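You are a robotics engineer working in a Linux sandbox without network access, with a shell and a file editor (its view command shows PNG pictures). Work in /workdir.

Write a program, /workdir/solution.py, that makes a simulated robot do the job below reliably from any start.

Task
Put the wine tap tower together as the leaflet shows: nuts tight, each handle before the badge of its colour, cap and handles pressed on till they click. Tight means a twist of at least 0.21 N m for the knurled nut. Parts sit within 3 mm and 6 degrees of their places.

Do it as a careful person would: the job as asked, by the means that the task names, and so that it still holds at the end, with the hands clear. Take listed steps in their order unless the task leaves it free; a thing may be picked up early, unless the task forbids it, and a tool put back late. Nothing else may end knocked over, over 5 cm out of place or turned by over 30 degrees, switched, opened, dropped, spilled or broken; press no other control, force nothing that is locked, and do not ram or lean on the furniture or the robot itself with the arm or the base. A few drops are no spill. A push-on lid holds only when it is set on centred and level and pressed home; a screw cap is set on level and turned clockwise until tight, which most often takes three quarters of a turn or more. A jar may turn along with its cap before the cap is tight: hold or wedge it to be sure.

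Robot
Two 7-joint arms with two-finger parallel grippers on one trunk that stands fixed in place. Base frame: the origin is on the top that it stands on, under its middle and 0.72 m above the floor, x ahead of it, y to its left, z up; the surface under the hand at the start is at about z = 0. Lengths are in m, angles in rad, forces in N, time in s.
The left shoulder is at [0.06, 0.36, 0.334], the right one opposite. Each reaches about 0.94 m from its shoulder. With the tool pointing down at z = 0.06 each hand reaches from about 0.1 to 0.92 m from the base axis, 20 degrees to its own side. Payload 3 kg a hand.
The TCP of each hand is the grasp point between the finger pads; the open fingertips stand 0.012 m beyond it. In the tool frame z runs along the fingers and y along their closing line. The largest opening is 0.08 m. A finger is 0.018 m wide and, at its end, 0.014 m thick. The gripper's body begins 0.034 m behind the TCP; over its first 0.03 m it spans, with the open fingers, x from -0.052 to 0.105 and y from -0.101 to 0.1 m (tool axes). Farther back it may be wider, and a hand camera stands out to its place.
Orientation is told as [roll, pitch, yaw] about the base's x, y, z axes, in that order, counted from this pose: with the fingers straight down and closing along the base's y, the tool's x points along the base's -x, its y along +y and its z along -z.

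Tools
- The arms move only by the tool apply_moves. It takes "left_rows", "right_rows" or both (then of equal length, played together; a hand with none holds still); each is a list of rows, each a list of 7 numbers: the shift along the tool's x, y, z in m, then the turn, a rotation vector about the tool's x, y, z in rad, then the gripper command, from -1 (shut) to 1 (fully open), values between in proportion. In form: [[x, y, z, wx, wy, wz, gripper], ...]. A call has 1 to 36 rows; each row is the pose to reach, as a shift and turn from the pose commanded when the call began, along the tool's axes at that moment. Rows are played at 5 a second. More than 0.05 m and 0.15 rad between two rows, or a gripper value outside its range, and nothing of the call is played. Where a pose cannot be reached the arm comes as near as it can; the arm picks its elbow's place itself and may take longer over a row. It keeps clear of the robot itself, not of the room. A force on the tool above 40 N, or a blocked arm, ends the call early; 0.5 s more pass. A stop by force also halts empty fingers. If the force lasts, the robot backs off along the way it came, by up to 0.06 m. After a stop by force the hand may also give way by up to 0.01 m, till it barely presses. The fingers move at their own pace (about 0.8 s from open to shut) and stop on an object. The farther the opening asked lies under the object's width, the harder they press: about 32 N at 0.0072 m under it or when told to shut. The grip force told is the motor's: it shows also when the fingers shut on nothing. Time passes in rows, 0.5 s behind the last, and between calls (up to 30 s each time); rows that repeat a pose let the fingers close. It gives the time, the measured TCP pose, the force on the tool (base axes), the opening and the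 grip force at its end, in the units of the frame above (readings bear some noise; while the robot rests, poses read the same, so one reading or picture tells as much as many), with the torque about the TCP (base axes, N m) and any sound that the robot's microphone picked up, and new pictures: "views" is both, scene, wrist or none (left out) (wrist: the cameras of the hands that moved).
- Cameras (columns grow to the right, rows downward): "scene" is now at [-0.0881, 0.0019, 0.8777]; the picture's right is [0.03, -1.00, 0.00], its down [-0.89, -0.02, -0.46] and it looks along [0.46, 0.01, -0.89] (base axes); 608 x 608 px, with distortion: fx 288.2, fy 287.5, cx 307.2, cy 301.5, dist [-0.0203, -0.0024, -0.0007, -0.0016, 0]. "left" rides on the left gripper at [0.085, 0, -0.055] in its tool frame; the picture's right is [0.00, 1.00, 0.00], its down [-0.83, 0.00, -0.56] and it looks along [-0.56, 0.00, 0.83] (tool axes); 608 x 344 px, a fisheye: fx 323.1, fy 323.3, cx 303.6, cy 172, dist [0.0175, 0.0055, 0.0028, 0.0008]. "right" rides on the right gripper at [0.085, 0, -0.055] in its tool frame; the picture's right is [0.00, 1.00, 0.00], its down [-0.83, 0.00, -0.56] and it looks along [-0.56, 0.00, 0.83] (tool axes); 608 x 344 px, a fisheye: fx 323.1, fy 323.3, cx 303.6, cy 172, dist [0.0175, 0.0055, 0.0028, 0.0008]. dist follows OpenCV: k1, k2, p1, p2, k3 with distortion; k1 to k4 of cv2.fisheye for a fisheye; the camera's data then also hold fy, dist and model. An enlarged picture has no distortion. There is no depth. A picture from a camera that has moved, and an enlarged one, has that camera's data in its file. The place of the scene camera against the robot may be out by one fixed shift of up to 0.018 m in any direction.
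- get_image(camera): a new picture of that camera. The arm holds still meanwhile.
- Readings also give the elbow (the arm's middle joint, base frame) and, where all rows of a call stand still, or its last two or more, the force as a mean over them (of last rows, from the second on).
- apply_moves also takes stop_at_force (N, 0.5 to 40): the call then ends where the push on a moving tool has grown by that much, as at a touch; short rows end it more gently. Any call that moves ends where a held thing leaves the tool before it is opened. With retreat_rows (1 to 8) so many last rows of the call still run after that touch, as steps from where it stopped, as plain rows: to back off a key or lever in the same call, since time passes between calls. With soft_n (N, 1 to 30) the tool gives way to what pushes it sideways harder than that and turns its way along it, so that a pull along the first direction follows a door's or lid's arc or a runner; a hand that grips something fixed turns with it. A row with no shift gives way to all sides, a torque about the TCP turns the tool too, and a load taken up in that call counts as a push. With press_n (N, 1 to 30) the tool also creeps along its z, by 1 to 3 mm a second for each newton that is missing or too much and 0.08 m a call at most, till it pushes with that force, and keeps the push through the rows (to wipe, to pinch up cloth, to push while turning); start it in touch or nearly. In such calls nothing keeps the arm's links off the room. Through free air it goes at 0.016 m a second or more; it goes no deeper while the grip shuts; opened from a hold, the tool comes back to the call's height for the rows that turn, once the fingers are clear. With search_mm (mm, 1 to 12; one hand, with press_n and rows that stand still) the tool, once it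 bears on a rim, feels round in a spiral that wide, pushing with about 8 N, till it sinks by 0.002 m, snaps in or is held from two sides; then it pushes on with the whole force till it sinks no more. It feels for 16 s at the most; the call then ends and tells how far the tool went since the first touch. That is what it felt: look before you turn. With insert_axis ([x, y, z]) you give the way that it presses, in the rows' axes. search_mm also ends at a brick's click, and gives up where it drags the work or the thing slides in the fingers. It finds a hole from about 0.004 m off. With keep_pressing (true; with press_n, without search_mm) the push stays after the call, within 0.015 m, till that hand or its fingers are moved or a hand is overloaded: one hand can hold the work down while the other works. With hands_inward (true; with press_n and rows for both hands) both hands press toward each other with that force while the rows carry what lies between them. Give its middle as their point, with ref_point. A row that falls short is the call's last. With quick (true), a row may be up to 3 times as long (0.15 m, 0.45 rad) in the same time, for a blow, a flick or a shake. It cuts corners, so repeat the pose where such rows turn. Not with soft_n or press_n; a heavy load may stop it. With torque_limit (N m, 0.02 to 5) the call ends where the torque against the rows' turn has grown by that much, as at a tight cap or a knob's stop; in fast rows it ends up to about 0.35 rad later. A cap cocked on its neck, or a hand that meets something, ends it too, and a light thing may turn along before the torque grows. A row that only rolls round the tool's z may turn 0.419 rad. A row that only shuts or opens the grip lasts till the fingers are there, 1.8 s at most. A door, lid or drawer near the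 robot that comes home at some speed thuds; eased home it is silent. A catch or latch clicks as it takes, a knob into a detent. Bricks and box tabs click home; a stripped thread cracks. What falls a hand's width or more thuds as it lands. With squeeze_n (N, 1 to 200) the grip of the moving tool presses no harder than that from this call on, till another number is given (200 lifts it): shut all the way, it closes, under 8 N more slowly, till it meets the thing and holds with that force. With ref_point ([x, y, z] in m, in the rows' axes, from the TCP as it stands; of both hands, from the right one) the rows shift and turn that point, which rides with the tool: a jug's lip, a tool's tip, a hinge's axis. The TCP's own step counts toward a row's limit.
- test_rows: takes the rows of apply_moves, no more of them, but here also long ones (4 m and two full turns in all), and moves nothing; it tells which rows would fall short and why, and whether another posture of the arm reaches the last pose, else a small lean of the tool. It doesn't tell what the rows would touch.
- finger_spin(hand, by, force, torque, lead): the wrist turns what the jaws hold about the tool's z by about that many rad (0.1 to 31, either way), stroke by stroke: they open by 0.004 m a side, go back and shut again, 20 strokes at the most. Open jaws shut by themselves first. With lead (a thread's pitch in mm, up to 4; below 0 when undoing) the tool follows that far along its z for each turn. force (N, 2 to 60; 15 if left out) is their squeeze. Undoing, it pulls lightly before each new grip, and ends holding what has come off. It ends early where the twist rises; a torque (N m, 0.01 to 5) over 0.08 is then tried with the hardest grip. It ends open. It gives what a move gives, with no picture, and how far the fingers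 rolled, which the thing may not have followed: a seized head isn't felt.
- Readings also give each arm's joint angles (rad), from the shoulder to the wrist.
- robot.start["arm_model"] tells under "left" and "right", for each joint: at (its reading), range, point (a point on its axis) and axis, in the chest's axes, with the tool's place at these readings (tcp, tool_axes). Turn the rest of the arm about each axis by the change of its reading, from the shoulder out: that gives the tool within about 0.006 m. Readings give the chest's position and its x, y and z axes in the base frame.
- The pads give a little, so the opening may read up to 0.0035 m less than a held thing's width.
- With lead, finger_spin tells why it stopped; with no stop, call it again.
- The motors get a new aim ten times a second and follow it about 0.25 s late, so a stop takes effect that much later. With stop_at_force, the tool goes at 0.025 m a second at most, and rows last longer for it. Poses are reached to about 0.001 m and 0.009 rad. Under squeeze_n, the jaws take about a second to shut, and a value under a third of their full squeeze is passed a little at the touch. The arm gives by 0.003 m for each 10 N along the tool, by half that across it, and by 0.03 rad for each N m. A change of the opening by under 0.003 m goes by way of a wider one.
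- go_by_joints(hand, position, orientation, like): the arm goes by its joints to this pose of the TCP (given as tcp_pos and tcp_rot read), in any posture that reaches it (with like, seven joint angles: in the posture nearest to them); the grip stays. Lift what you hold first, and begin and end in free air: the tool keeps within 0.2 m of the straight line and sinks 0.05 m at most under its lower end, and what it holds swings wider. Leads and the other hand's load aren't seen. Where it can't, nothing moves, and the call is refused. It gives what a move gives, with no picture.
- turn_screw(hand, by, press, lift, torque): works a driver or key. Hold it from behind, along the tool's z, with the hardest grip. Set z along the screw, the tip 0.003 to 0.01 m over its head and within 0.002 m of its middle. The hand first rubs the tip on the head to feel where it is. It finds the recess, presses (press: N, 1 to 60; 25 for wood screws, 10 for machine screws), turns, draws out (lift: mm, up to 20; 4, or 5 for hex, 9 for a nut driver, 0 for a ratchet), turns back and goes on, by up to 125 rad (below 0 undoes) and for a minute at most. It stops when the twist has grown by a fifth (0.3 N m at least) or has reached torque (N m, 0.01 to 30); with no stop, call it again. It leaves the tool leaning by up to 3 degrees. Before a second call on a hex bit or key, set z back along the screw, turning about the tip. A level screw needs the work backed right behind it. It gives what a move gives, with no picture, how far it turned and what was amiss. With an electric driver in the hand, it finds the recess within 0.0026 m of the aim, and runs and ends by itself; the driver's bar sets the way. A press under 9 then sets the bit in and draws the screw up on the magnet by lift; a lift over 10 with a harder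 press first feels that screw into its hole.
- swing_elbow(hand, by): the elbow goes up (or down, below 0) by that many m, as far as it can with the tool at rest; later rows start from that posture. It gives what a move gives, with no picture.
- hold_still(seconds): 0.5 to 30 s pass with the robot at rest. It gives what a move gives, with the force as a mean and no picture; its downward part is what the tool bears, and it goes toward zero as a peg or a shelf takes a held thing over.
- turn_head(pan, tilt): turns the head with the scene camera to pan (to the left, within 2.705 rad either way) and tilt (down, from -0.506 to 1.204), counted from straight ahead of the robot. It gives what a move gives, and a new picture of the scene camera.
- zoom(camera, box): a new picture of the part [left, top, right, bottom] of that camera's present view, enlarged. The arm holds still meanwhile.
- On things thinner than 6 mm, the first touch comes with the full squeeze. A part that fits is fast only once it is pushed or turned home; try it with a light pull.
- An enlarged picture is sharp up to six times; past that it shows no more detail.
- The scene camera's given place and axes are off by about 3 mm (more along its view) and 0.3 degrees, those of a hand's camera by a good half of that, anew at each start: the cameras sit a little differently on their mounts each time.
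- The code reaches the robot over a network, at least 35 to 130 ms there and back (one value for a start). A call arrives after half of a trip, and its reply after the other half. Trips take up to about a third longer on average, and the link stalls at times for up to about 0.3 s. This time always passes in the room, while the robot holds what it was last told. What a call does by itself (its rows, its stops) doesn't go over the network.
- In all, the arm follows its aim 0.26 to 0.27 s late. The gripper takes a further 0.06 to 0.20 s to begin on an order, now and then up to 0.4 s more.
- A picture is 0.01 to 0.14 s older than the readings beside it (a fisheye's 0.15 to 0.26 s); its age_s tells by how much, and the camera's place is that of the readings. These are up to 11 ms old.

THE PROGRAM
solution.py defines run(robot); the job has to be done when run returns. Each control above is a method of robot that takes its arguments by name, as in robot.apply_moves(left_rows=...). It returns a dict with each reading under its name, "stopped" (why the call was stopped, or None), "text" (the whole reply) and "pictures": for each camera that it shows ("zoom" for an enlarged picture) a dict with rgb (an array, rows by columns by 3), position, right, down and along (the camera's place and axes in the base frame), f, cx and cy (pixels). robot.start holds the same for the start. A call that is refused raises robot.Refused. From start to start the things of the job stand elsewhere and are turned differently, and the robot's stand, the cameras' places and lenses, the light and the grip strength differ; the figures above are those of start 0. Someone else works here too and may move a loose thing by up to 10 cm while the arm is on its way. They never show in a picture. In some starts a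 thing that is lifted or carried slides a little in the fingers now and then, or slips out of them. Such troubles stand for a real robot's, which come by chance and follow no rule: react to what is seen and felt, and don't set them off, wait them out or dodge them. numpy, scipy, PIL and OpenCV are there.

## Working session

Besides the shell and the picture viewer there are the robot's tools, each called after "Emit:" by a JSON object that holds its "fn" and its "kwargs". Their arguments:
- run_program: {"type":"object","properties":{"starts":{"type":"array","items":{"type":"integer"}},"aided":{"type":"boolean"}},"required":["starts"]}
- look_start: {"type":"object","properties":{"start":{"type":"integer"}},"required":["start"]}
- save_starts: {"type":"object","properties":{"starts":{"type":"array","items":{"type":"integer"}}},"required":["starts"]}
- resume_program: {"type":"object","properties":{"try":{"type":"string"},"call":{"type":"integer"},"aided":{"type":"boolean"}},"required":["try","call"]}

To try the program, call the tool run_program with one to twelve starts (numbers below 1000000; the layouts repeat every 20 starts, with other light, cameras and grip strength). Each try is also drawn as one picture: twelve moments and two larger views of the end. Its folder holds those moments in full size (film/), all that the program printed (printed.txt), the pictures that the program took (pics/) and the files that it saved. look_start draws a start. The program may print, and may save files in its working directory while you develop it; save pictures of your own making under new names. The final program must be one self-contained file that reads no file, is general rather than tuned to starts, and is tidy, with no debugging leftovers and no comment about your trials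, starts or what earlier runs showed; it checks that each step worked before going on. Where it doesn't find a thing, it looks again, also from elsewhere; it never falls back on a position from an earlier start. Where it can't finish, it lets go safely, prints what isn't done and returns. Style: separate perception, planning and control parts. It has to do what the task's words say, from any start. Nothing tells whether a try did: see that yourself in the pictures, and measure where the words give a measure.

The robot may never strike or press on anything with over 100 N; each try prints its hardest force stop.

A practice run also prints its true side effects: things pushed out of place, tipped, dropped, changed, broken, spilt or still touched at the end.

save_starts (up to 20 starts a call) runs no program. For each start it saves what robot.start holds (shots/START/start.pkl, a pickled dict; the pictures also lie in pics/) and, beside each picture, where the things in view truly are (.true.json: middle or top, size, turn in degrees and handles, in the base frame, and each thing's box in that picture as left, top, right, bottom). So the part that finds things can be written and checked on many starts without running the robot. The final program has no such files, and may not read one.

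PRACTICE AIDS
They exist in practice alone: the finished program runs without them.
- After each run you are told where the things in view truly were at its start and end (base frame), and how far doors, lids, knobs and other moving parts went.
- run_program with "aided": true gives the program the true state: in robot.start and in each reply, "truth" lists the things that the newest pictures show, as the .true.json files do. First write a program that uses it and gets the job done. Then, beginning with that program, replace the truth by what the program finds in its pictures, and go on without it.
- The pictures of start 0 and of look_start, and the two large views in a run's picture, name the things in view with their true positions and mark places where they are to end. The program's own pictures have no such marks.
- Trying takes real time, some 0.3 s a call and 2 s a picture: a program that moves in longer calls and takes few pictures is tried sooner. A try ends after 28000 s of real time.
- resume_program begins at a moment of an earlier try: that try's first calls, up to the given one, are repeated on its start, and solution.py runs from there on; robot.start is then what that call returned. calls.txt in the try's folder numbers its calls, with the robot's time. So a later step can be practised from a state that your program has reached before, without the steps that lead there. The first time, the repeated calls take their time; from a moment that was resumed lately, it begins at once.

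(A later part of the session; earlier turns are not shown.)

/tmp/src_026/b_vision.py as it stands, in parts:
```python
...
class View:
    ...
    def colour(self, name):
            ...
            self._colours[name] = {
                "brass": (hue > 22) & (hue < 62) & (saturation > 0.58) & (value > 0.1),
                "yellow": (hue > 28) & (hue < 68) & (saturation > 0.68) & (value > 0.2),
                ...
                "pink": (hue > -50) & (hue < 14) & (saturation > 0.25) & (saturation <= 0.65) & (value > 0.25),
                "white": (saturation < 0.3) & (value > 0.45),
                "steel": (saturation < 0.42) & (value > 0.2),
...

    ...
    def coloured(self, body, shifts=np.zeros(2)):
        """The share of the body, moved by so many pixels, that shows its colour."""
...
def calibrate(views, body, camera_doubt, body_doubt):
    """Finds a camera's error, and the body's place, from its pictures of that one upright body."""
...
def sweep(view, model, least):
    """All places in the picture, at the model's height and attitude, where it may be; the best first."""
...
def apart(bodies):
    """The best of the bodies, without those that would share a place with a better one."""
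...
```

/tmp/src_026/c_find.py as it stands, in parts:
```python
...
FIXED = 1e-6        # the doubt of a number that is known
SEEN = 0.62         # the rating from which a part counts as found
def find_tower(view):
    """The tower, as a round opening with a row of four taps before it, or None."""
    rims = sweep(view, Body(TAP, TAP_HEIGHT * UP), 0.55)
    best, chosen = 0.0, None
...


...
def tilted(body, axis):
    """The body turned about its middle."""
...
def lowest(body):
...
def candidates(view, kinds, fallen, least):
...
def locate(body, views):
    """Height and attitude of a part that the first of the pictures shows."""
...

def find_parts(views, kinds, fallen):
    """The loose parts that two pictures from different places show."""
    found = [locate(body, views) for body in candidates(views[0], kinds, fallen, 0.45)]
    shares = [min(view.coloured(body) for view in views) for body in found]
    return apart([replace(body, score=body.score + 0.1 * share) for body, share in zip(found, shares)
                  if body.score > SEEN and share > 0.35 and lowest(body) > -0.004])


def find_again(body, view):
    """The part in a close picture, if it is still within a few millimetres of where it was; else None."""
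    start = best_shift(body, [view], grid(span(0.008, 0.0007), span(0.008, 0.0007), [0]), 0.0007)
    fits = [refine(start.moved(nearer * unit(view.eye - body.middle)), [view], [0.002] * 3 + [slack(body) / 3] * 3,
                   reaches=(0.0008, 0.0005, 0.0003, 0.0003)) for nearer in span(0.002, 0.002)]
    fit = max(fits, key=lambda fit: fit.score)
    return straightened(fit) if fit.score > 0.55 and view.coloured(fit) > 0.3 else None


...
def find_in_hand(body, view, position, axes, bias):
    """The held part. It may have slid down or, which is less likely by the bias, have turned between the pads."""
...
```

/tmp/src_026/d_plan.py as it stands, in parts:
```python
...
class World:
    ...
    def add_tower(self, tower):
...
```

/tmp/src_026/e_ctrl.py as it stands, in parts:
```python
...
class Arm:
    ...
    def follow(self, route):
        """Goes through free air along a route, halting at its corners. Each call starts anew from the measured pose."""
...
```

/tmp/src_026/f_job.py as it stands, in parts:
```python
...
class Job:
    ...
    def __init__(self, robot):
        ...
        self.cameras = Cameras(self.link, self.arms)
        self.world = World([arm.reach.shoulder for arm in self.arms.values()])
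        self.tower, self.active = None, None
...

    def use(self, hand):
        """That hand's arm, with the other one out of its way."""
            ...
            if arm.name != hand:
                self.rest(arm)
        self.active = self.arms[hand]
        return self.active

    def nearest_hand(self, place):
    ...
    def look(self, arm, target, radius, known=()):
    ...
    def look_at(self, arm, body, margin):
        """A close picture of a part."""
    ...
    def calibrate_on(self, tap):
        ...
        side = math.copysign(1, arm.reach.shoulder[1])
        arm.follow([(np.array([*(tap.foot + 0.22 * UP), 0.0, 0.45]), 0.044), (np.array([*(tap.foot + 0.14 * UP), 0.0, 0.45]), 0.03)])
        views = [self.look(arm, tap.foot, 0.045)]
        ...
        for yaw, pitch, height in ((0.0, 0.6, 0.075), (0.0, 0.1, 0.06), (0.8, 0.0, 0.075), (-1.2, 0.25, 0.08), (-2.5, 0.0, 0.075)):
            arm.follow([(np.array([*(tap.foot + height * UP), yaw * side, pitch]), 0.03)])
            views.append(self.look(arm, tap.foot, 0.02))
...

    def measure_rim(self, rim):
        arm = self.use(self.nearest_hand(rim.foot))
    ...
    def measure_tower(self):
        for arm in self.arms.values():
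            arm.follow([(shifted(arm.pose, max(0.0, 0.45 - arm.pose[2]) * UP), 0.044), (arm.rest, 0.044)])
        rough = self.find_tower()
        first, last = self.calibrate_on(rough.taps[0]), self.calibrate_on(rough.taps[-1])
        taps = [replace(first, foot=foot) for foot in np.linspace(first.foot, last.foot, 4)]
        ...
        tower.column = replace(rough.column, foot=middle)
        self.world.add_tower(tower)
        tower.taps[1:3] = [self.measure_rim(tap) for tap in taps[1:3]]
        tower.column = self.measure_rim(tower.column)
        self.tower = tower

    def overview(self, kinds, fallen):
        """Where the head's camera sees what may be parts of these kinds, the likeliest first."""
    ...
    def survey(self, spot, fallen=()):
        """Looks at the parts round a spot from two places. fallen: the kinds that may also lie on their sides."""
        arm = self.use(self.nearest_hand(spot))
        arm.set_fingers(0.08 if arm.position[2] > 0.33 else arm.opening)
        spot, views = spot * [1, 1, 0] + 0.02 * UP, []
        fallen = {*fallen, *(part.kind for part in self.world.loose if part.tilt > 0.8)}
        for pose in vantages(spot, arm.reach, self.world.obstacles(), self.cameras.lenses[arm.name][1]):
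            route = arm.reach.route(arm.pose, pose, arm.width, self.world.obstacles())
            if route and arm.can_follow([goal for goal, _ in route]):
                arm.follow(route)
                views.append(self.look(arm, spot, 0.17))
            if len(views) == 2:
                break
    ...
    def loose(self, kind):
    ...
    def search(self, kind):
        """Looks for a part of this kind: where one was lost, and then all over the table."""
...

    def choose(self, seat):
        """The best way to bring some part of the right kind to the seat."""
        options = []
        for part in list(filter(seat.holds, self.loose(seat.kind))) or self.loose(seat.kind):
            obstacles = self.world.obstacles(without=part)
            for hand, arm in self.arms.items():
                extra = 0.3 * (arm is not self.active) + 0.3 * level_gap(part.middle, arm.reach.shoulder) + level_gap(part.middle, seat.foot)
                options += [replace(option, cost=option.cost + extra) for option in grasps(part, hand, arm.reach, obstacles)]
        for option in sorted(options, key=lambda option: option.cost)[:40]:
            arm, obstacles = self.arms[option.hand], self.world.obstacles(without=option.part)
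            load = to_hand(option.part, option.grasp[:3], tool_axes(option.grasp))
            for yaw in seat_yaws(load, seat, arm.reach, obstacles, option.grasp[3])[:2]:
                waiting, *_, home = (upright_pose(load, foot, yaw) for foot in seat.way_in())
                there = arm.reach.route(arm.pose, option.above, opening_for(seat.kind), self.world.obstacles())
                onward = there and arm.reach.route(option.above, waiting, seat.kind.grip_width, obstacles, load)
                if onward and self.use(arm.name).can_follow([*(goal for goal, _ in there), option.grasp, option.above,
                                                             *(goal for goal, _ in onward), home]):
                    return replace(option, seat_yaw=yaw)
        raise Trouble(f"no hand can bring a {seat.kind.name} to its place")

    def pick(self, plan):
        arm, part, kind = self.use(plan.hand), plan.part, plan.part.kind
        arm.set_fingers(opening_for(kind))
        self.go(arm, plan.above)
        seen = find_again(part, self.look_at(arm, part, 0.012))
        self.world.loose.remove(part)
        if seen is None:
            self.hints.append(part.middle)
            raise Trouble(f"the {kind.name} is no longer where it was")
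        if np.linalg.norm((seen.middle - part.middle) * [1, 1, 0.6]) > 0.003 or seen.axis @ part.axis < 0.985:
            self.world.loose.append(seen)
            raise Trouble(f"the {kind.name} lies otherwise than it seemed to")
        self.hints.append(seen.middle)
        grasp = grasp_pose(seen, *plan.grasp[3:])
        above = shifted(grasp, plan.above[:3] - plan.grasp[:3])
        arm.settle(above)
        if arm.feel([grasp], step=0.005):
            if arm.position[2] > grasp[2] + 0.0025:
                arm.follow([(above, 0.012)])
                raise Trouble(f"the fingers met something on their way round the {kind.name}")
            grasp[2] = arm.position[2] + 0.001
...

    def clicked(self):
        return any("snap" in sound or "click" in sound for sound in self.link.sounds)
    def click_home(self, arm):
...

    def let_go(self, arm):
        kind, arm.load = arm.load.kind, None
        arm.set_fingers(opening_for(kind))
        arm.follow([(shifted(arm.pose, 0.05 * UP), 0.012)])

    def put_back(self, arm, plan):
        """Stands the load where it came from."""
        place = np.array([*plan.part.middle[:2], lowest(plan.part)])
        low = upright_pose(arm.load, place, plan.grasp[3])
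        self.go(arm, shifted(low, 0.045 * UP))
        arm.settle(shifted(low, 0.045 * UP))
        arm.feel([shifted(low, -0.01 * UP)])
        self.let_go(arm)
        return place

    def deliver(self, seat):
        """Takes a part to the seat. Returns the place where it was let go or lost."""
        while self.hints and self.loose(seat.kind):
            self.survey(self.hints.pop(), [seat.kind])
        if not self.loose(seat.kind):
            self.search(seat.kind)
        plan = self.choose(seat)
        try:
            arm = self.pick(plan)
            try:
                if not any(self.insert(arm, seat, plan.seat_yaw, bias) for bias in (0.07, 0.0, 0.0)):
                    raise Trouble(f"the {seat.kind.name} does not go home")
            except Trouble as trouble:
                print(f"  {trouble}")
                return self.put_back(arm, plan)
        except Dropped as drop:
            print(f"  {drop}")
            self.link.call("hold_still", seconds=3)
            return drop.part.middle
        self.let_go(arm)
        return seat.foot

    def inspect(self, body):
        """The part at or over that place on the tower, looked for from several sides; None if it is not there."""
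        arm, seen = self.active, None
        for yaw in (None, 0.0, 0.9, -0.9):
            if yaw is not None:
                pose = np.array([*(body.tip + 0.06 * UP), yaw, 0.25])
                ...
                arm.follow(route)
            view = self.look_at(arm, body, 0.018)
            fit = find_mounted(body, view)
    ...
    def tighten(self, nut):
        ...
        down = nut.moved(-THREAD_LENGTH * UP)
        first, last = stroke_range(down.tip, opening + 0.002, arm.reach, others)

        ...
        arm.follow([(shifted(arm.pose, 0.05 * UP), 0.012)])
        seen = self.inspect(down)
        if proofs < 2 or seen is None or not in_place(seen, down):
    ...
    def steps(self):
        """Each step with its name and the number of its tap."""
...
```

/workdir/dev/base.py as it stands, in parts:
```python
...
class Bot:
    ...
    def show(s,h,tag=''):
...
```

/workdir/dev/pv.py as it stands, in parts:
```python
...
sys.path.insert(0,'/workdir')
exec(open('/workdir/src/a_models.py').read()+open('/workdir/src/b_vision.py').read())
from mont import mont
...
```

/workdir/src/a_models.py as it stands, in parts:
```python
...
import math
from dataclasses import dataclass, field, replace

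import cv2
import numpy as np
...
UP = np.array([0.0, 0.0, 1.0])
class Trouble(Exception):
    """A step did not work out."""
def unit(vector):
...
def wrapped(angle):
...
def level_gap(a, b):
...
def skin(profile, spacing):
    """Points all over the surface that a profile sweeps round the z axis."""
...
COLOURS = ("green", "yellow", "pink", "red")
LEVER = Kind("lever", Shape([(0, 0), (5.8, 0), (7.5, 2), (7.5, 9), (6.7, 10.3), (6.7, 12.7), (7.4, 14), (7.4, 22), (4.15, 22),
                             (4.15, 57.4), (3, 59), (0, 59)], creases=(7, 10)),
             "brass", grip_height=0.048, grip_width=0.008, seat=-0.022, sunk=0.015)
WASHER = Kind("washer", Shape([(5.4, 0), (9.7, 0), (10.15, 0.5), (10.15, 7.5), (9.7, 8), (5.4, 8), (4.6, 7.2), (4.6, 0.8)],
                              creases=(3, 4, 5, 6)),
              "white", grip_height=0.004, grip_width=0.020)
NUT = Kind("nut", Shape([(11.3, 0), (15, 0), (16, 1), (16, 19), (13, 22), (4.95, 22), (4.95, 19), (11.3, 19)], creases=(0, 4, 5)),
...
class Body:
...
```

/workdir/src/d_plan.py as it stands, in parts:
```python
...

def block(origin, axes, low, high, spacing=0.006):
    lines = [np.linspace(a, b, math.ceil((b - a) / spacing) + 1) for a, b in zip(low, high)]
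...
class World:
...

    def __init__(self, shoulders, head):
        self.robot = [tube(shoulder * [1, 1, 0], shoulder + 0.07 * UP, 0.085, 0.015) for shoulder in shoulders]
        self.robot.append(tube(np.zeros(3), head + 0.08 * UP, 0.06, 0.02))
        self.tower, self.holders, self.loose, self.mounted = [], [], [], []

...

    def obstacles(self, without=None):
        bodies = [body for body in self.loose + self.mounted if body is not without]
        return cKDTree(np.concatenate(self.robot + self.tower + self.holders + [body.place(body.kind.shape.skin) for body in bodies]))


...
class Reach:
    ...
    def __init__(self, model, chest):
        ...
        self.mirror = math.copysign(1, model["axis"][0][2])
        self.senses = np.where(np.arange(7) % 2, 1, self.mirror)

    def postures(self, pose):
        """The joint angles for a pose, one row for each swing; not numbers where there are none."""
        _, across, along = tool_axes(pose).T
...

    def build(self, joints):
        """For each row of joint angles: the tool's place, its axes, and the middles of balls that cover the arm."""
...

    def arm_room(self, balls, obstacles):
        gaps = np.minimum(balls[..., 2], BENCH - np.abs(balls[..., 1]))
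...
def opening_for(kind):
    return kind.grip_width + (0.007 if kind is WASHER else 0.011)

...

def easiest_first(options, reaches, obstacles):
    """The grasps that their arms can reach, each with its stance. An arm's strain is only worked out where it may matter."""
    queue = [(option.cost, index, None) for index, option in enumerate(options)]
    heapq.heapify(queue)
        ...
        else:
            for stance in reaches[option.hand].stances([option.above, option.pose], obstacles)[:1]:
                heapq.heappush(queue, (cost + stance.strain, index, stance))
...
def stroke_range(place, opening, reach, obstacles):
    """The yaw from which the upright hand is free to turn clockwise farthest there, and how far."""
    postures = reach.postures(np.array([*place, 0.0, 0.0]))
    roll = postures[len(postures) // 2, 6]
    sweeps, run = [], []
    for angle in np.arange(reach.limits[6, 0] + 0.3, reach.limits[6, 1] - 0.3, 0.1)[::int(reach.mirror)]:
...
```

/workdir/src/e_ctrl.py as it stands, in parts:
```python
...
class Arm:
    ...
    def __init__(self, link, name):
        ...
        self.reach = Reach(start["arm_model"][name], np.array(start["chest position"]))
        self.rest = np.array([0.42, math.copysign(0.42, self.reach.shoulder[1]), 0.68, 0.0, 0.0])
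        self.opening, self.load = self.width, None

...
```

```bash
cd /workdir; python3 - <<'E'
p='src/b_vision.py'; s=open(p).read()
s=s.replace('''"brass": (hue > 22) & (hue < 62) & (saturation > 0.58) & (value > 0.1),''','''"brass": (hue > 22) & (hue < 62) & ((saturation > 0.58) & (value > 0.1) | (hue > 41) & (saturation > 0.25) & (value > 0.6)),''')
s=s.replace('''"white": (saturation < 0.3) & (value > 0.45),''','''"white": (saturation < 0.42) & (value > 0.33) & (saturation + value < 1.2),''')
s=s.replace(" & (saturation + value < 1.2)","")
open(p,'w').write(s)
p='src/c_find.py'; s=open(p).read()
a=s.index('def find_parts'); b=s.index('def find_again')
s=s[:a]+'''def find_parts(views, kinds, fallen):
    """The loose parts that two pictures from different places show."""
    found = []
    for pair in (views, views[::-1]):
        sure = [body for body in found if body.score > 0.85]
        for guess in candidates(pair[0], kinds, fallen, 0.45):
            if not any(level_gap(guess.middle, body.middle) < 0.012 for body in sure if body.kind is guess.kind):
                body = locate(guess, pair)
                shares = [view.coloured(body) for view in views]
                like_a_grille = body.tilt > 0.9 and body.kind.colour in ("white", "steel")
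                if body.score > (0.8 if like_a_grille else SEEN) and max(shares) > 0.4 and lowest(body) > -0.004:
                    found.append(replace(body, score=body.score + 0.1 * np.mean(shares)))
    return apart(found)


'''+s[b:]
open(p,'w').write(s)

p='src/f_job.py'; s=open(p).read()
def sub(a,b,new):
    global s
    i=s.index(a); j=s.index(b,i); s=s[:i]+new+s[j:]
sub('        self.world = World(','    def use(','''        self.world = World([arm.reach.shoulder for arm in self.arms.values()], np.array(robot.start["pictures"]["scene"]["position"]))
        self.tower, self.active = None, None
        self.levers = {}        # by the number of the tap
        self.hints = []         # places where something was lost
        self.failures = []      # grasps that did not work

    # ---------------------------------------------------------------- getting about

    def reach_any(self, arm, stances):
        """Brings the arm into the first of these stances to which it finds a way. Returns whether there was one."""
        router = Router(arm.reach, max(arm.opening, arm.width), self.world.obstacles(), arm.load)
        for stance in stances:
            route = router.route(arm.stance, stance)
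            try:
                if route:
                    arm.travel(route)
                    return True
            except Trouble as trouble:
                print(f"  {trouble}")
        return False

    def reach(self, arm, *poses):
        """Brings the hand to the first pose, in a stance that suits the others as well."""
        return self.reach_any(arm, arm.reach.stances(poses, self.world.obstacles())[:6:2])

    def go(self, arm, *poses):
        if not self.reach(arm, *poses):
            raise Trouble(f"there is no free way for the {arm.name} hand")

    def rest(self, arm):
        if np.abs(arm.pose - arm.rest).max() > 0.02:
            self.go(arm, arm.rest)

''')
sub('        arm.follow([(np.array([*(tap.foot + 0.22','        rims = sweep(','''        self.go(arm, np.array([*(tap.foot + 0.14 * UP), 0.0, 0.45]))
        views = [self.look(arm, tap.foot, 0.045)]
''')
sub('            arm.follow([(np.array([*(tap.foot + height','    def measure_rim','''            if self.reach(arm, np.array([*(tap.foot + height * UP), yaw * side, pitch])):
                views.append(self.look(arm, tap.foot, 0.02))
        self.cameras.errors[arm.name], tap = calibrate(views, tap, [0.002] * 3 + [0.003] * 3, [0.02, 0.02, FIXED])
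        return tap

''')
sub('            arm.follow([(shifted(arm.pose, max(0.0, 0.45','        first, last = self.cal','''            self.rest(arm)
        rough = self.find_tower()
        self.world.set_tower(rough)
''')
s=s.replace("self.world.add_tower(tower)","self.world.set_tower(tower)")
s=s.replace('''        self.tower = tower

''','''        self.world.set_tower(tower)
        self.tower = tower

''')
sub('        arm.set_fingers(0.08 if arm','            if len(views) == 2','''        spot, views = spot * [1, 1, 0] + 0.02 * UP, []
        fallen = {*fallen, *(part.kind for part in self.world.loose if part.tilt > 0.8)}
        for pose in vantages(spot, self.world.obstacles(), self.cameras.lenses[arm.name][1]):
            if (not views or np.linalg.norm(pose[:3] - arm.position) > 0.06) and self.reach(arm, pose):
                arm.set_fingers(0.08)
                views.append(self.look(arm, spot, 0.17))
''')
sub('    def choose(self','    def clicked(self','''    def choose(self, seat):
        """The best grasp with which to bring some part of the right kind to the seat."""
        options = []
        for part in list(filter(seat.holds, self.loose(seat.kind))) or self.loose(seat.kind):
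            for grasp in grasps(part, self.world.obstacles(without=part)):
                for hand, arm in self.arms.items():
                    option = replace(grasp, hand=hand)
                    option.cost += (2 * level_gap(part.middle, arm.reach.shoulder) + level_gap(part.middle, seat.foot)
                                    + 4 * max(0.0, 0.85 - part.score) + 2 * sum(map(option.resembles, self.failures)))
                    options.append(option)
        reaches, everything = {hand: arm.reach for hand, arm in self.arms.items()}, self.world.obstacles()
        for grasp, stance in islice(easiest_first(options, reaches, everything), 30):
            arm, others = self.arms[grasp.hand], self.world.obstacles(without=grasp.part)
            laden = Router(arm.reach, seat.kind.grip_width, others, grasp.load)
            if (any(laden.route(stance, end) for end in seat_stances(grasp.load, seat, arm.reach, others, grasp.pose[3])[:2])
                    and Router(arm.reach, opening_for(seat.kind), everything).route(arm.stance, stance)):
                return grasp
        raise Trouble(f"no hand can bring a {seat.kind.name} to its place")

    def confirm(self, arm, part):
        """The part as the hand sees it from just above, provided that the plan for it still holds."""
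        seen = find_again(part, self.look_at(arm, part, 0.012))
        self.world.loose.remove(part)
        if seen is None:
            self.hints.append(part.middle)
            raise Trouble(f"the {part.kind.name} is no longer where it was")
        if np.linalg.norm((seen.middle - part.middle) * [1, 1, 0.6]) > 0.003 or seen.axis @ part.axis < 0.96:
            self.world.loose.append(seen)
            raise Trouble(f"the {part.kind.name} lies otherwise than it seemed to")
        return seen

    def pick(self, arm, grasp):
        kind = grasp.part.kind
        arm.set_fingers(opening_for(kind))
        self.go(arm, grasp.above, grasp.pose)
        if not arm.can_reach(grasp.pose):
            raise Trouble(f"the {arm.name} arm cannot come down to the {kind.name}")
        part = self.confirm(arm, grasp.part)
        self.hints.append(part.middle)
        pose = grasp_pose(part, *grasp.pose[3:])
        above = pose + grasp.above - grasp.pose
        arm.settle(above)
        if arm.feel([pose], step=0.004):
            if arm.position[2] > pose[2] + 0.0025:
                arm.move(above)
                raise Trouble(f"the fingers met something on their way round the {kind.name}")
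            pose[2] = arm.position[2] + 0.001
        arm.settle(pose)
        load = to_hand(part, arm.position, arm.axes)
        arm.set_fingers(Arm.SHUT, squeeze_n=200)
        if abs(arm.width - kind.grip_width) > 0.003:
            arm.set_fingers(opening_for(kind))
            arm.move(above)
            raise Trouble(f"the fingers did not close on the {kind.name}")
        axis = unit(load.axis * [1, 0, 1])
        arm.load = replace(load, foot=load.at(kind.grip_height) * [1, 0, 1] - kind.grip_height * axis, axis=axis)
        if arm.feel([above], step=0.005, force=15):
            raise Trouble(f"the {kind.name} is stuck")
        self.hints.pop()

    def check_load(self, arm, bias):
        """Sees how the part sits in the fingers now. Returns how far that moves its foot."""
        view = self.look_at(arm, arm.carried, 0.014)
        seen = find_in_hand(arm.carried, view, arm.position, arm.axes, bias)
        moved = np.linalg.norm(seen.foot - arm.carried.foot)
        if seen.score < (0.25 if moved < 0.002 else 0.4):
            raise Trouble(f"the {seen.kind.name} sits badly in the fingers")
        arm.load = to_hand(seen, arm.position, arm.axes)
        return moved

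    def insert(self, arm, seat, bias):
        """Lowers the load into the seat. Returns whether it got home; if not, it is drawn out again."""
        for _ in range(3):
            if not self.reach_any(arm, seat_stances(arm.load, seat, arm.reach, self.world.obstacles(), arm.pose[3])[:4]):
                raise Trouble(f"there is no way to bring the {seat.kind.name} over its place")
            if self.check_load(arm, bias) < 0.004:
                break
        waiting, close, entered, home = seat.way_in(arm.load, arm.pose[3])
        beyond = shifted(home, -0.005 * UP)
        self.link.sounds.clear()
        arm.settle(waiting)
        if not arm.feel([close], step=0.005):
            arm.settle(close)
            arm.feel([entered, beyond], step=0.0025)

        def short():
            return arm.position[2] - home[2] > (0.005 if seat.kind.clicks else 0.002) and not self.clicked()

        for reach in (3, 5):
            if short():
                before = arm.position[2]
                arm.press(4, search_mm=reach)
                if before - arm.position[2] > 0.0015 and short():
                    arm.feel([beyond], step=0.0025)
        if not short() and (not seat.kind.clicks or self.click_home(arm)):
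            return True
        arm.feel([shifted(arm.pose, (waiting[2] - arm.position[2]) * UP)], step=0.005, force=15)
        return False

''')
sub('    def let_go(self','    def inspect(self','''    def let_go(self, arm):
        kind, arm.load = arm.load.kind, None
        arm.set_fingers(opening_for(kind))
        arm.move(shifted(arm.pose, 0.05 * UP))

    def put_back(self, arm, grasp):
        """Sets the load down as it was found."""
        part = grasp.part
        low = placing_pose(arm.load, part.foot, grasp.pose[3], part.axis)
        self.go(arm, shifted(low, 0.04 * UP), low)
        arm.settle(shifted(low, 0.04 * UP))
        arm.feel([shifted(low, -0.01 * UP)])
        self.let_go(arm)

    def deliver(self, seat):
        """Takes a part to the seat. Returns the place where it was let go or lost."""
        while self.hints and self.loose(seat.kind):
            self.survey(self.hints.pop(), [seat.kind])
        if not self.loose(seat.kind):
            self.search(seat.kind)
        grasp = self.choose(seat)
        arm = self.use(grasp.hand)
        self.failures.append(grasp)
        try:
            try:
                self.pick(arm, grasp)
                if not any(self.insert(arm, seat, bias) for bias in (0.07, 0.0, 0.0)):
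                    raise Trouble(f"the {seat.kind.name} does not go home")
            except Trouble as trouble:
                if arm.load is None:
                    raise
                print(f"  {trouble}")
                self.put_back(arm, grasp)
                return grasp.part.middle
        except Dropped as drop:
            print(f"  {drop}")
            arm.set_fingers(opening_for(seat.kind))
            self.link.call("hold_still", seconds=3)
            return drop.part.middle
        self.failures.pop()
        self.let_go(arm)
        return seat.foot

''')
sub('            if yaw is not None:','            view = self.look_at(arm, body','''            if yaw is not None and not self.reach(arm, np.array([*(body.tip + 0.06 * UP), yaw, 0.25])):
                continue
''')
sub('        first, last = stroke_range','        seen = self.inspect(down)','''        first, sweep = stroke_range(down.tip, opening + 0.002, arm.reach, others)

        def grip(height, force):
            arm.set_fingers(opening)
            back = wrapped(first - arm.pose[3] - sweep / 2) + sweep / 2
            if back > 0.1:
                arm.roll(-back, 0.4)
            arm.settle(np.array([*nut.foot[:2], height, first, 0.0]), 0.0007)
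            arm.set_fingers(Arm.SHUT, squeeze_n=force)
            if abs(arm.width - NUT.grip_width) > 0.003:
                raise Trouble("the nut is not between the fingers")

        self.go(arm, *(np.array([*(nut.tip + rise * UP), yaw, 0.0]) for rise, yaw in ((0.04, first), (0, first), (0, first - sweep))))
        turned, proofs = 0.0, 0
        while turned < 40 and proofs < 2:
            height = max(nut.tip[2] - THREAD_LEAD * turned / (2 * math.pi), down.tip[2])
            if not proofs:
                grip(height, 10)
                angle, stiff = arm.roll(sweep, 0.2, torque_limit=0.11)
                turned += angle
                if not stiff and turned < 23:
                    continue
            grip(height, 200)
            angle, stiff = arm.roll(0.6, 0.02, torque_limit=self.TIGHT + float(np.clip(arm.reading("wrist_torque")[2], 0, 0.08)))
            turned += angle
            proofs = proofs + 1 if stiff else 0
        arm.set_fingers(opening)
        arm.move(shifted(arm.pose, 0.05 * UP))
''')
s=s.replace('sweep / 2) + sweep / 2','stroke / 2) + stroke / 2').replace('first, sweep = ','first, stroke = ').replace('first - sweep)','first - stroke)').replace('arm.roll(sweep,','arm.roll(stroke,')
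open(p,'w').write(s)
p='src/a_models.py'; s=open(p).read()
s=s.replace("from dataclasses import dataclass, field, replace\n","from dataclasses import dataclass, field, replace\nfrom itertools import islice\n")
open(p,'w').write(s)
E
cat > dev/dry.py <<'E'
"""offline: plan all steps on a layout with true positions"""
import sys,pickle,glob,time,json
exec(''.join(open(f).read() for f in sorted(glob.glob('/workdir/src/[a-f]_*.py'))))
np.set_printoptions(precision=2,suppress=True,linewidth=220)
class Fake:
    class Refused(Exception): pass
    def __init__(s,n): s.start=pickle.load(open(f'/workdir/shots/{n}/start.pkl','rb')); s.t=0; s.legs=0; s.q={h:np.array(s.start[h+'_joint angles']) for h in('left','right')}
    def go_by_joints(s,hand,position,orientation,like):
        s.t+=1+1.5*np.abs(like-s.q[hand]).max(); s.legs+=1; s.q[hand]=np.array(like)
        return {'stopped':None,hand+'_tcp_pos':position,hand+'_tcp_rot':orientation,hand+'_joint angles':like}
def kind_of(n):
    for k,v in (('lever',LEVER),('washer',WASHER),('nut',NUT)):
        if k in n: return v
    return HANDLES[n.split()[0]] if 'handle' in n else None
def setup(n):
    rb=Fake(n); job=Job(rb)
    tr=json.load(open(glob.glob(f'/workdir/shots/{n}/pics/*scene.true.json')[0])); tr=tr if isinstance(tr,list) else tr['things']
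    job.tower=Tower([Body(TAP,np.array([0.334,y,0.204])) for y in (0.182,0.094,0.006,-0.082)],Body(COLUMN,np.array([0.434,0.05,0.232])),list(COLOURS))
    job.world.set_tower(job.tower)
    for t in tr:
        k=kind_of(t['name'])
        if k:
            b=Body(k,np.array(t['centre'])-UP*k.shape.height/2,sunk=k.sunk,score=1)
            if t.get('tilt',0)>10:
                peg=np.array([0.264,min((0.292,0.344,0.396,0.448),key=lambda y:abs(y-b.foot[1])),b.foot[2]]); h=unit(b.foot-peg); a=math.radians(t['tilt'])
                b=tilted(b,h*math.sin(a)+UP*math.cos(a))
            job.world.loose.append(b)
    job.world.loose.append(Body(CAP,np.array([0.402,-0.25,0.009]),sunk=CAP.sunk,score=1))
    job.world.add_holders(job.tower)
    for a in job.arms.values(): job.rest(a); a.link.readings[a.name+'_width']=0.03; a.opening=0.03
    return rb,job
def dry_mount(job,rb,seat,verbose=True):
    t=time.time(); t0,l0=rb.t,rb.legs
    g=job.choose(seat); tc=time.time()-t; arm=job.use(g.hand); arm.opening=opening_for(seat.kind); arm.link.readings[arm.name+'_width']=seat.kind.grip_width
    st=arm.reach.stances([g.above,g.pose],job.world.obstacles())[0]
    job.go(arm,g.above,g.pose); q=arm.stance.joints; job.world.loose.remove(g.part); arm.load=g.load
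    room=room_at([g.pose],opening_for(seat.kind),job.world.obstacles())
    assert job.reach_any(arm,seat_stances(arm.load,seat,arm.reach,job.world.obstacles(),arm.pose[3])[:4])
    if verbose: print(f'{seat.kind.name:13s} {g.hand:5s}',np.round(g.pose[:2],3),g.pose[3:],f'cost {g.cost:.2f} strain {st.strain:.2f} room {room*1000:.0f}',q,'seat',arm.pose[3:],f'legs {rb.legs-l0} T {rb.t-t0:.0f} cpu {tc:.1f} {time.time()-t:.1f}')
    arm.load=None; b=seat.body; job.world.mounted.append(b); 
    up=arm.reach.stance_like(shifted(arm.pose,0.03*UP),arm.stance); arm.go_by_joints(up)
    return b
if __name__=='__main__':
  for n in map(int,sys.argv[1:]):
    rb,job=setup(n); print('layout',n,len(job.world.loose),len(job.world.obstacles().data))
    job.mount=lambda seat:dry_mount(job,rb,seat)
    def tighten(nut):
        arm=job.active; f,s=stroke_range(nut.tip-0.006*UP,opening_for(NUT)+0.002,arm.reach,job.world.obstacles(without=nut))
        job.go(arm,*(np.array([*(nut.tip+r*UP),y,0.]) for r,y in((0.04,f),(0,f),(0,f-s)))); print('     stroke %.1f %.1f'%(f,s),arm.stance.joints)
    job.tighten=tighten
    for name,_,fit in job.steps():
        try: fit()
        except Trouble as e: print(name,e); break
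E
ls shots/0/pics; head -c 400 shots/0/pics/*scene.true.json; python3 dev/dry.py 0
```

```text
000_left.json
000_left.png
000_left.true.json
000_right.json
000_right.png
000_right.true.json
000_scene.json
000_scene.png
000_scene.true.json
{"time_s": 0.0, "things": [{"name": "brass lever", "centre": [0.344, 0.448, 0.038], "size": [0.015, 0.015, 0.059], "yaw": -90.0, "tilt": 0, "foot_top_z": [0.008, 0.067], "box": [170, 296, 180, 306]}, {"name": "nylon washer", "centre": [0.281, 0.437, 0.012], "size": [0.02, 0.019, 0.008], "yaw": -94.0, "tilt": 0, "foot_top_z": [0.008, 0.016], "box": [174, 319, 181, 325]}, {"name": "brass lever", "celayout 0 17 26545
cap           right [ 0.4  -0.25] [0.  0.2] cost 1.13 strain 0.04 room 14 [0.23 0.1  0.07 2.72 0.1  0.52 0.2 ] seat [-0.   0.2] legs 6 T 10 cpu 3.9 4.8
lever         left  [0.34 0.34] [0.  0.3] cost 0.97 strain 0.05 room 13 [ 0.24 -0.07 -0.19  2.88  0.    0.63  0.05] seat [-0.   0.3] legs 7 T 13 cpu 7.9 8.6
washer        right [0.26 0.29] [-0.6  0.1] cost 1.80 strain 0.03 room 7 [1.23 0.76 0.02 1.67 0.13 0.69 1.75] seat [-0.2  0.1] legs 5 T 11 cpu 5.9 6.6
nut           left  [ 0.27 -0.18] [ 0.  -0.3] cost 2.22 strain 0.17 room 6 [ 1.34  0.52 -0.11  2.13 -0.54  0.46  1.73] seat [ 1.  -0.3] legs 7 T 15 cpu 9.3 10.2
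     stroke 1.2 2.9 [ 0.58 -0.62  0.    2.85  0.    0.91  1.75]
lever         left  [0.34 0.4 ] [0.  0.3] cost 1.11 strain 0.07 room 15 [-0.54 -0.07  0.44  2.88  0.    0.63 -0.1 ] seat [-0.   0.3] legs 6 T 14 cpu 6.0 6.9
lever         left  [0.34 0.45] [0.  0.2] cost 1.15 strain 0.15 room 21 [-0.34 -0.08  0.06  2.92 -0.11  0.5  -0.19] seat [-0.   0.2] legs 5 T 10 cpu 3.8 4.6
lever         right [0.34 0.29] [2.6 0.4] cost 2.72 strain 0.09 room 8 [ 1.26  0.85 -0.02  1.4  -0.44  1.02 -1.1 ] seat [0.8 0.4] legs 6 T 12 cpu 2.2 3.3
washer        left  [0.3  0.33] [0.  0.4] cost 1.31 strain 0.29 room 5 [-0.71  0.05  0.79  2.93  0.    0.58  0.09] seat [-0.   0.4] legs 6 T 13 cpu 4.7 5.6
washer        left  [0.28 0.44] [-0.6  0.5] cost 1.73 strain 0.46 room 4 [-0.76  0.03  0.54  2.94 -0.66  0.64 -0.19] seat [-1.4  0.5] legs 4 T 11 cpu 3.1 3.9
washer        left  [0.28 0.4 ] [0.  0.5] cost 1.68 strain 0.13 room 4 [-0.11  0.05 -0.03  2.91 -0.11  0.68 -0.04] seat [-0.   0.5] legs 4 T 12 cpu 2.1 2.9
nut           left  [ 0.27 -0.35] [-2.8  0.1] cost 3.05 strain 0.30 room 3 [ 0.82  1.1   0.71  1.28 -0.85  1.07 -1.11] seat [-0.8  0.1] legs 5 T 11 cpu 7.0 8.5
     stroke 0.7 2.2 [ 0.77 -0.41  0.    2.69  0.    0.86  1.45]
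nut           left  [ 0.26 -0.29] [-0.2 -0.2] cost 3.19 strain 0.10 room 1 [ 1.25  0.74  0.05  1.72 -0.37  0.62  1.38] seat [-0.2 -0.2] legs 6 T 10 cpu 4.2 5.4
     stroke 0.8 1.6 [ 0.91 -0.21  0.    2.49  0.    0.85  1.75]
nut           left  [ 0.27 -0.24] [ 0.  -0.4] cost 2.21 strain 0.18 room 8 [ 1.29  0.64 -0.01  1.9  -0.71  0.6   1.87] seat [-0.  -0.4] legs 5 T 8 cpu 1.9 2.7
     stroke 0.7 2.9 [ 1.02  0.   -0.    2.26  0.    0.88  1.75]
green handle  right [ 0.32 -0.3 ] [0.8 0.3] cost 1.38 strain 0.28 room 11 [ 0.23 -0.2   0.06  2.95 -0.21  0.67 -0.32] seat [0.8 0.3] legs 5 T 13 cpu 4.2 4.8
yellow handle right [ 0.32 -0.19] [1.  0.1] cost 1.14 strain 0.22 room 12 [ 0.6  -0.15 -0.04  2.94 -0.11  0.45 -0.33] seat [-0.   0.1] legs 4 T 10 cpu 3.8 5.4
pink handle   right [ 0.33 -0.35] [0.  0.4] cost 1.25 strain 0.01 room 18 [ 0.13 -0.14 -0.1   2.88  0.    0.81  0.04] seat [-0.   0.4] legs 4 T 8 cpu 4.0 5.0
red handle    right [ 0.33 -0.24] [0.4 0.3] cost 1.04 strain 0.00 room 15 [ 0.44 -0.14 -0.03  2.87  0.    0.7   0.01] seat [0.4 0.3] legs 5 T 8 cpu 4.7 5.5
```

```bash
cd /workdir; python3 - <<'E'
p='src/d_plan.py'; s=open(p).read()
def rep(a,b,n=1):
    global s
    assert s.count(a)>=1,a
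    s=s.replace(a,b)
rep('''    def __init__(self, shoulders, head):
        self.robot = [tube(shoulder * [1, 1, 0], shoulder + 0.07 * UP, 0.085, 0.015) for shoulder in shoulders]
        self.robot.append(tube(np.zeros(3), head + 0.08 * UP, 0.06, 0.02))
''','''    def __init__(self, reaches, head):
        self.robot = [tube(np.zeros(3), head + 0.08 * UP, 0.06, 0.02)]
        for reach in reaches.values():
            self.robot += [tube(reach.shoulder * [1, 1, 0], reach.shoulder, 0.085, 0.015), ball(reach.shoulder, 0.125)]
        self.resting = {hand: reach.skin(reach.rest) for hand, reach in reaches.items()}
''')
rep('''def block(origin''','''def ball(middle, radius):
    angles = np.linspace(0, math.pi, 9)
    return middle + skin(radius * np.stack([np.sin(angles), -np.cos(angles)], axis=1), 0.02)


def block(origin''')
rep('''    def obstacles(self, without=None):
        bodies = [body for body in self.loose + self.mounted if body is not without]
        return cKDTree(np.concatenate(self.robot + self.tower + self.holders + [body.place(body.kind.shape.skin) for body in bodies]))
''','''    def obstacles(self, hand=None, without=None):
        """All points but those of one body; if they are for a hand, also those of the other arm at rest."""
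        bodies = [body.place(body.kind.shape.skin) for body in self.loose + self.mounted if body is not without]
        arms = [points for name, points in self.resting.items() if hand not in (name, None)]
        return cKDTree(np.concatenate(self.robot + self.tower + self.holders + bodies + arms))
''')
rep('''        self.senses = np.where(np.arange(7) % 2, 1, self.mirror)
''','''        self.senses = np.where(np.arange(7) % 2, 1, self.mirror)
        high_aside = self.shoulder * [1, 1.15, 1] + [0.36, 0, 0.35]
        self.rest = self.unswung(np.array([*high_aside, 0.0, 0.0]))
''')
rep('''    def build(self, joints):''','''    def unswung(self, pose):
        return Stance(pose, self.postures(pose)[len(self.SWINGS) // 2])

    def build(self, joints):''')
rep('''    def arm_room(self''','''    def skin(self, stance):
        """Points all over arm and hand, with some margin."""
        position, axes, balls = (each[0] for each in self.build(stance.joints[None]))
        return np.concatenate([block(position, axes, (-0.07, -0.12, -0.15), (0.125, 0.12, 0.025), 0.025),
                               *map(ball, balls, self.RADII + 0.02)])

    def arm_room(self''')
rep('''    postures = reach.postures(np.array([*place, 0.0, 0.0]))
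    roll = postures[len(postures) // 2, 6]
''','''    roll = reach.unswung(np.array([*place, 0.0, 0.0])).joints[6]
''')
rep('''    return kind.grip_width + (0.007 if kind is WASHER else 0.011)''','''    return kind.grip_width + (0.0075 if kind in (WASHER, NUT) else 0.011)''')
rep('''def easiest_first(options, reaches, obstacles):
    """The grasps that their arms can reach, each with its stance. An arm's strain is only worked out where it may matter."""
''','''def easiest_first(options, reaches, world):
    """The grasps that their arms can reach, each with its stance. An arm's strain is only worked out where it may matter."""
    obstacles = {hand: world.obstacles(hand) for hand in reaches}
''')
rep('stances([option.above, option.pose], obstacles)[:1]','stances([option.above, option.pose], obstacles[option.hand])[:1]')
open(p,'w').write(s)
p='src/e_ctrl.py'; s=open(p).read()
rep('''        self.rest = np.array([0.42, math.copysign(0.42, self.reach.shoulder[1]), 0.68, 0.0, 0.0])
''','')
open(p,'w').write(s)
p='src/f_job.py'; s=open(p).read()
rep('''        self.world = World([arm.reach.shoulder for arm in self.arms.values()], np''','''        self.reaches = {hand: arm.reach for hand, arm in self.arms.items()}
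        self.world = World(self.reaches, np''')
rep('max(arm.opening, arm.width), self.world.obstacles(), arm.load)','max(arm.opening, arm.width), self.world.obstacles(arm.name), arm.load)')
rep('arm.reach.stances(poses, self.world.obstacles())','arm.reach.stances(poses, self.world.obstacles(arm.name))')
rep('''        if np.abs(arm.pose - arm.rest).max() > 0.02:
            self.go(arm, arm.rest)''','''        if np.abs(arm.pose - arm.reach.rest.pose).max() > 0.02:
            self.go(arm, arm.reach.rest.pose)''')
rep('''        reaches, everything = {hand: arm.reach for hand, arm in self.arms.items()}, self.world.obstacles()
        for grasp, stance in islice(easiest_first(options, reaches, everything), 30):
            arm, others = self.arms[grasp.hand], self.world.obstacles(without=grasp.part)
            laden = Router(arm.reach, seat.kind.grip_width, others, grasp.load)
            if (any(laden.route(stance, end) for end in seat_stances(grasp.load, seat, arm.reach, others, grasp.pose[3])[:2])
                    and Router(arm.reach, opening_for(seat.kind), everything).route(arm.stance, stance)):
                return grasp
''','''        for grasp, stance in islice(easiest_first(options, self.reaches, self.world), 30):
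            reach, others = self.reaches[grasp.hand], self.world.obstacles(grasp.hand, without=grasp.part)
            empty = Router(reach, opening_for(seat.kind), self.world.obstacles(grasp.hand))
            laden = Router(reach, seat.kind.grip_width, others, grasp.load)
            ends = seat_stances(grasp.load, seat, reach, others, grasp.pose[3])[:2]
            if any(laden.route(stance, end) for end in ends) and empty.route(self.arms[grasp.hand].stance, stance):
                return grasp
''')
rep('seat_stances(arm.load, seat, arm.reach, self.world.obstacles(), arm','seat_stances(arm.load, seat, arm.reach, self.world.obstacles(arm.name), arm')
open(p,'w').write(s)
E
sed -i 's/arm.reach,job.world.obstacles(),arm.pose/arm.reach,job.world.obstacles(arm.name),arm.pose/' dev/dry.py
(OMP_NUM_THREADS=1 python3 dev/dry.py 1 5 > /tmp/d1.txt 2>&1 &  OMP_NUM_THREADS=1 python3 dev/dry.py 2 13 > /tmp/d2.txt 2>&1; wait); cat /tmp/d1.txt /tmp/d2.txt | grep -vE "stroke|handle|^cap" | cut -c1-175
```

```text
layout 1 17 27467
lever         left  [0.34 0.34] [0.  0.3] cost 0.97 strain 0.05 room 13 [ 0.24 -0.07 -0.19  2.88  0.    0.63  0.05] seat [-0.   0.3] legs 7 T 13 cpu 8.3 9.1
washer        left  [0.27 0.29] [0.4 0.6] cost 1.47 strain 0.41 room 4 [-1.44  0.26  1.44  2.94  0.    0.71  0.46] seat [1.  0.6] legs 4 T 11 cpu 6.3 7.1
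nut           left  [ 0.23 -0.19] [0.2 0.1] cost 1.64 strain 0.03 room 10 [1.04 0.52 0.2  2.12 0.   0.53 1.42] seat [-0.   0.1] legs 4 T 7 cpu 7.7 8.4
lever         left  [0.34 0.4 ] [0.  0.3] cost 1.11 strain 0.07 room 15 [-0.54 -0.07  0.44  2.88  0.    0.63 -0.1 ] seat [-0.   0.3] legs 6 T 14 cpu 5.2 5.9
lever         left  [0.34 0.45] [0.  0.2] cost 1.15 strain 0.16 room 21 [-0.34 -0.08  0.06  2.92 -0.11  0.5  -0.19] seat [-0.   0.2] legs 5 T 10 cpu 3.5 4.3
lever         right [0.34 0.29] [-0.8 -0.1] cost 2.43 strain 0.47 room 4 [ 1.39  0.83 -0.27  1.46  0.14  0.91  1.91] seat [-0.  -0.1] legs 6 T 13 cpu 3.4 5.6
washer        left  [0.28 0.45] [0.2 0.5] cost 1.61 strain 0.03 room 4 [-0.33  0.07 -0.01  2.87 -0.1   0.7  -0.04] seat [-1.2  0.5] legs 5 T 12 cpu 5.7 6.4
washer        left  [0.3  0.34] [-0.4  0.4] cost 1.49 strain 0.29 room 4 [-0.23  0.03  0.34  2.93 -0.22  0.58 -0.07] seat [-0.   0.4] legs 6 T 13 cpu 4.3 5.2
washer        left  [0.31 0.3 ] [0.4 0.3] cost 1.67 strain 0.57 room 3 [-1.37  0.15  1.46  2.99  0.    0.4   0.51] seat [0.2 0.3] legs 4 T 11 cpu 2.4 3.4
nut           left  [ 0.25 -0.3 ] [0. 0.] cost 2.08 strain 0.25 room 6 [ 0.75  0.9   0.64  1.62 -0.67  0.85  1.67] seat [-0.  0.] legs 8 T 14 cpu 7.9 11.2
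nut           left  [ 0.26 -0.24] [ 0.  -0.2] cost 2.16 strain 0.16 room 4 [ 1.28  0.63 -0.02  1.91 -0.34  0.56  1.56] seat [-0.  -0.2] legs 6 T 10 cpu 5.9 8.8
the nut of tap 4 no hand can bring a nut to its place
layout 5 17 27487
lever         left  [0.34 0.34] [0.  0.3] cost 0.97 strain 0.05 room 13 [ 0.24 -0.07 -0.2   2.88  0.    0.63  0.05] seat [-0.   0.3] legs 7 T 13 cpu 7.7 8.5
washer        left  [0.27 0.29] [0.4 0.6] cost 1.48 strain 0.41 room 4 [-1.44  0.26  1.44  2.94  0.    0.71  0.46] seat [1.  0.6] legs 4 T 11 cpu 6.1 7.0
nut           left  [ 0.24 -0.24] [0.4 0.1] cost 2.51 strain 0.03 room 3 [1.1  0.64 0.17 1.9  0.   0.6  1.63] seat [-0.   0.1] legs 5 T 9 cpu 8.6 11.1
lever         left  [0.34 0.4 ] [0.  0.3] cost 1.12 strain 0.07 room 15 [-0.54 -0.07  0.44  2.88  0.    0.63 -0.1 ] seat [-0.   0.3] legs 6 T 14 cpu 5.4 6.2
lever         left  [0.34 0.45] [0.  0.2] cost 1.15 strain 0.15 room 21 [-0.34 -0.08  0.05  2.92 -0.11  0.5  -0.19] seat [-0.   0.2] legs 5 T 10 cpu 4.1 4.9
lever         right [0.34 0.29] [-0.8 -0.1] cost 2.43 strain 0.47 room 4 [ 1.39  0.83 -0.27  1.47  0.14  0.91  1.91] seat [-0.  -0.1] legs 6 T 13 cpu 3.4 5.8
washer        left  [0.31 0.34] [0.  0.4] cost 1.34 strain 0.19 room 4 [-0.51  0.05  0.57  2.91  0.    0.59  0.07] seat [-0.   0.4] legs 7 T 14 cpu 5.6 6.4
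washer        left  [0.31 0.44] [0.  0.4] cost 1.55 strain 0.12 room 4 [-0.51  0.06  0.23  2.88 -0.21  0.6  -0.07] seat [-0.   0.4] legs 4 T 10 cpu 3.4 4.2
washer        right [0.27 0.33] [ 1.7 -0.4] cost 2.54 strain 0.35 room 4 [ 1.16  0.8   0.14  1.75  0.32  0.25 -0.76] seat [0.8  0.09] legs 8 T 15 cpu 4.7 8.0
nut           left  [ 0.26 -0.2 ] [ 0.  -0.2] cost 1.92 strain 0.10 room 9 [ 1.33  0.54 -0.08  2.09 -0.33  0.47  1.55] seat [-0.  -0.2] legs 5 T 11 cpu 7.5 10.4
nut           left  [ 0.25 -0.3 ] [0. 0.] cost 1.98 strain 0.25 room 6 [ 0.75  0.91  0.64  1.61 -0.67  0.86  1.67] seat [-0.  0.] legs 8 T 15 cpu 5.5 8.5
the nut of tap 4 no hand can bring a nut to its place
layout 2 17 27487
lever         left  [0.34 0.34] [0.  0.3] cost 0.97 strain 0.05 room 13 [ 0.24 -0.07 -0.19  2.88  0.    0.63  0.05] seat [-0.   0.3] legs 7 T 13 cpu 8.1 9.0
washer        left  [0.27 0.4 ] [0.4 0.5] cost 1.33 strain 0.40 room 7 [ 0.24 -0.03 -0.46  2.98  0.11  0.69  0.08] seat [-0.   0.5] legs 6 T 11 cpu 7.4 8.7
nut           left  [ 0.24 -0.19] [0.  0.1] cost 1.85 strain 0.03 room 4 [1.05 0.55 0.18 2.06 0.   0.58 1.21] seat [-0.   0.1] legs 6 T 10 cpu 9.9 11.0
lever         left  [0.34 0.4 ] [0.  0.3] cost 1.11 strain 0.07 room 15 [-0.53 -0.07  0.43  2.88  0.    0.63 -0.1 ] seat [-0.   0.3] legs 6 T 13 cpu 6.0 6.9
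lever         left  [0.34 0.45] [0.  0.2] cost 1.15 strain 0.16 room 21 [-0.34 -0.08  0.05  2.92 -0.11  0.5  -0.19] seat [-0.   0.2] legs 5 T 10 cpu 3.8 4.6
lever         right [0.34 0.29] [-0.8 -0.1] cost 2.43 strain 0.47 room 4 [ 1.39  0.83 -0.27  1.47  0.14  0.91  1.91] seat [-0.  -0.1] legs 6 T 13 cpu 3.8 6.3
washer        left  [0.3  0.39] [0.  0.5] cost 1.52 strain 0.06 room 4 [-0.32  0.08  0.2   2.86 -0.1   0.71 -0.01] seat [-1.2  0.5] legs 5 T 12 cpu 7.2 8.0
washer        left  [0.3  0.33] [0.  0.4] cost 1.42 strain 0.26 room 4 [-0.65  0.05  0.73  2.92  0.    0.58  0.08] seat [-0.   0.4] legs 4 T 10 cpu 5.2 6.0
washer        left  [0.27 0.29] [0.4 0.7] cost 1.85 strain 0.20 room 4 [-1.29  0.3   1.25  2.88  0.    0.81  0.45] seat [-1.   0.7] legs 4 T 12 cpu 3.8 4.7
nut           left  [ 0.24 -0.25] [-0.4  0.1] cost 1.96 strain 0.07 room 5 [ 1.04  0.68  0.25  1.83 -0.12  0.72  0.93] seat [-0.4  0.1] legs 6 T 10 cpu 6.7 9.2
nut           left  [ 0.24 -0.3 ] [0.  0.1] cost 1.97 strain 0.22 room 5 [ 0.75  0.91  0.63  1.59 -0.54  0.86  1.56] seat [-0.   0.1] legs 8 T 13 cpu 6.9 11.2
the nut of tap 4 no hand can bring a nut to its place
layout 13 17 27487
lever         left  [0.34 0.34] [0.  0.3] cost 0.97 strain 0.05 room 13 [ 0.24 -0.07 -0.19  2.88  0.    0.63  0.05] seat [-0.   0.3] legs 7 T 13 cpu 7.7 8.7
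washer        left  [0.27 0.34] [0.  0.6] cost 1.35 strain 0.22 room 7 [-0.77  0.04  0.81  2.91  0.    0.8   0.05] seat [-1.2  0.6] legs 5 T 11 cpu 8.6 10.1
nut           left  [ 0.24 -0.19] [-0.6  0.1] cost 1.88 strain 0.02 room 6 [1.13 0.55 0.11 2.03 0.   0.65 0.62] seat [-0.6  0.1] legs 6 T 11 cpu 7.8 8.9
lever         left  [0.34 0.4 ] [0.  0.3] cost 1.11 strain 0.07 room 15 [-0.54 -0.07  0.44  2.88  0.    0.63 -0.1 ] seat [-0.   0.3] legs 6 T 14 cpu 5.6 6.5
lever         left  [0.34 0.45] [0.  0.2] cost 1.15 strain 0.16 room 21 [-0.34 -0.08  0.06  2.92 -0.11  0.5  -0.19] seat [-0.   0.2] legs 5 T 10 cpu 3.9 4.7
lever         right [0.34 0.29] [-0.8 -0.1] cost 2.43 strain 0.47 room 4 [ 1.39  0.83 -0.27  1.46  0.14  0.91  1.91] seat [-0.  -0.1] legs 6 T 13 cpu 3.4 6.0
washer        left  [0.3  0.45] [0.  0.4] cost 1.44 strain 0.16 room 5 [-0.29  0.04 -0.02  2.91 -0.22  0.58 -0.11] seat [-0.   0.4] legs 5 T 12 cpu 5.8 6.7
washer        left  [0.28 0.39] [-0.2  0.5] cost 1.45 strain 0.25 room 4 [ 0.03  0.03 -0.11  2.93 -0.21  0.67 -0.08] seat [-0.2  -0.01] legs 5 T 10 cpu 4.6 5.5
washer        left  [0.3  0.33] [0.  0.4] cost 1.48 strain 0.32 room 5 [-0.71  0.05  0.8   2.92  0.    0.58  0.09] seat [-0.   0.4] legs 4 T 10 cpu 3.0 4.0
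nut           left  [ 0.24 -0.24] [-0.2  0. ] cost 1.79 strain 0.00 room 11 [1.28 0.63 0.   1.89 0.   0.62 1.08] seat [-0.2  0. ] legs 6 T 9 cpu 7.0 9.7
the nut of tap 3 no hand can bring a nut to its place
```

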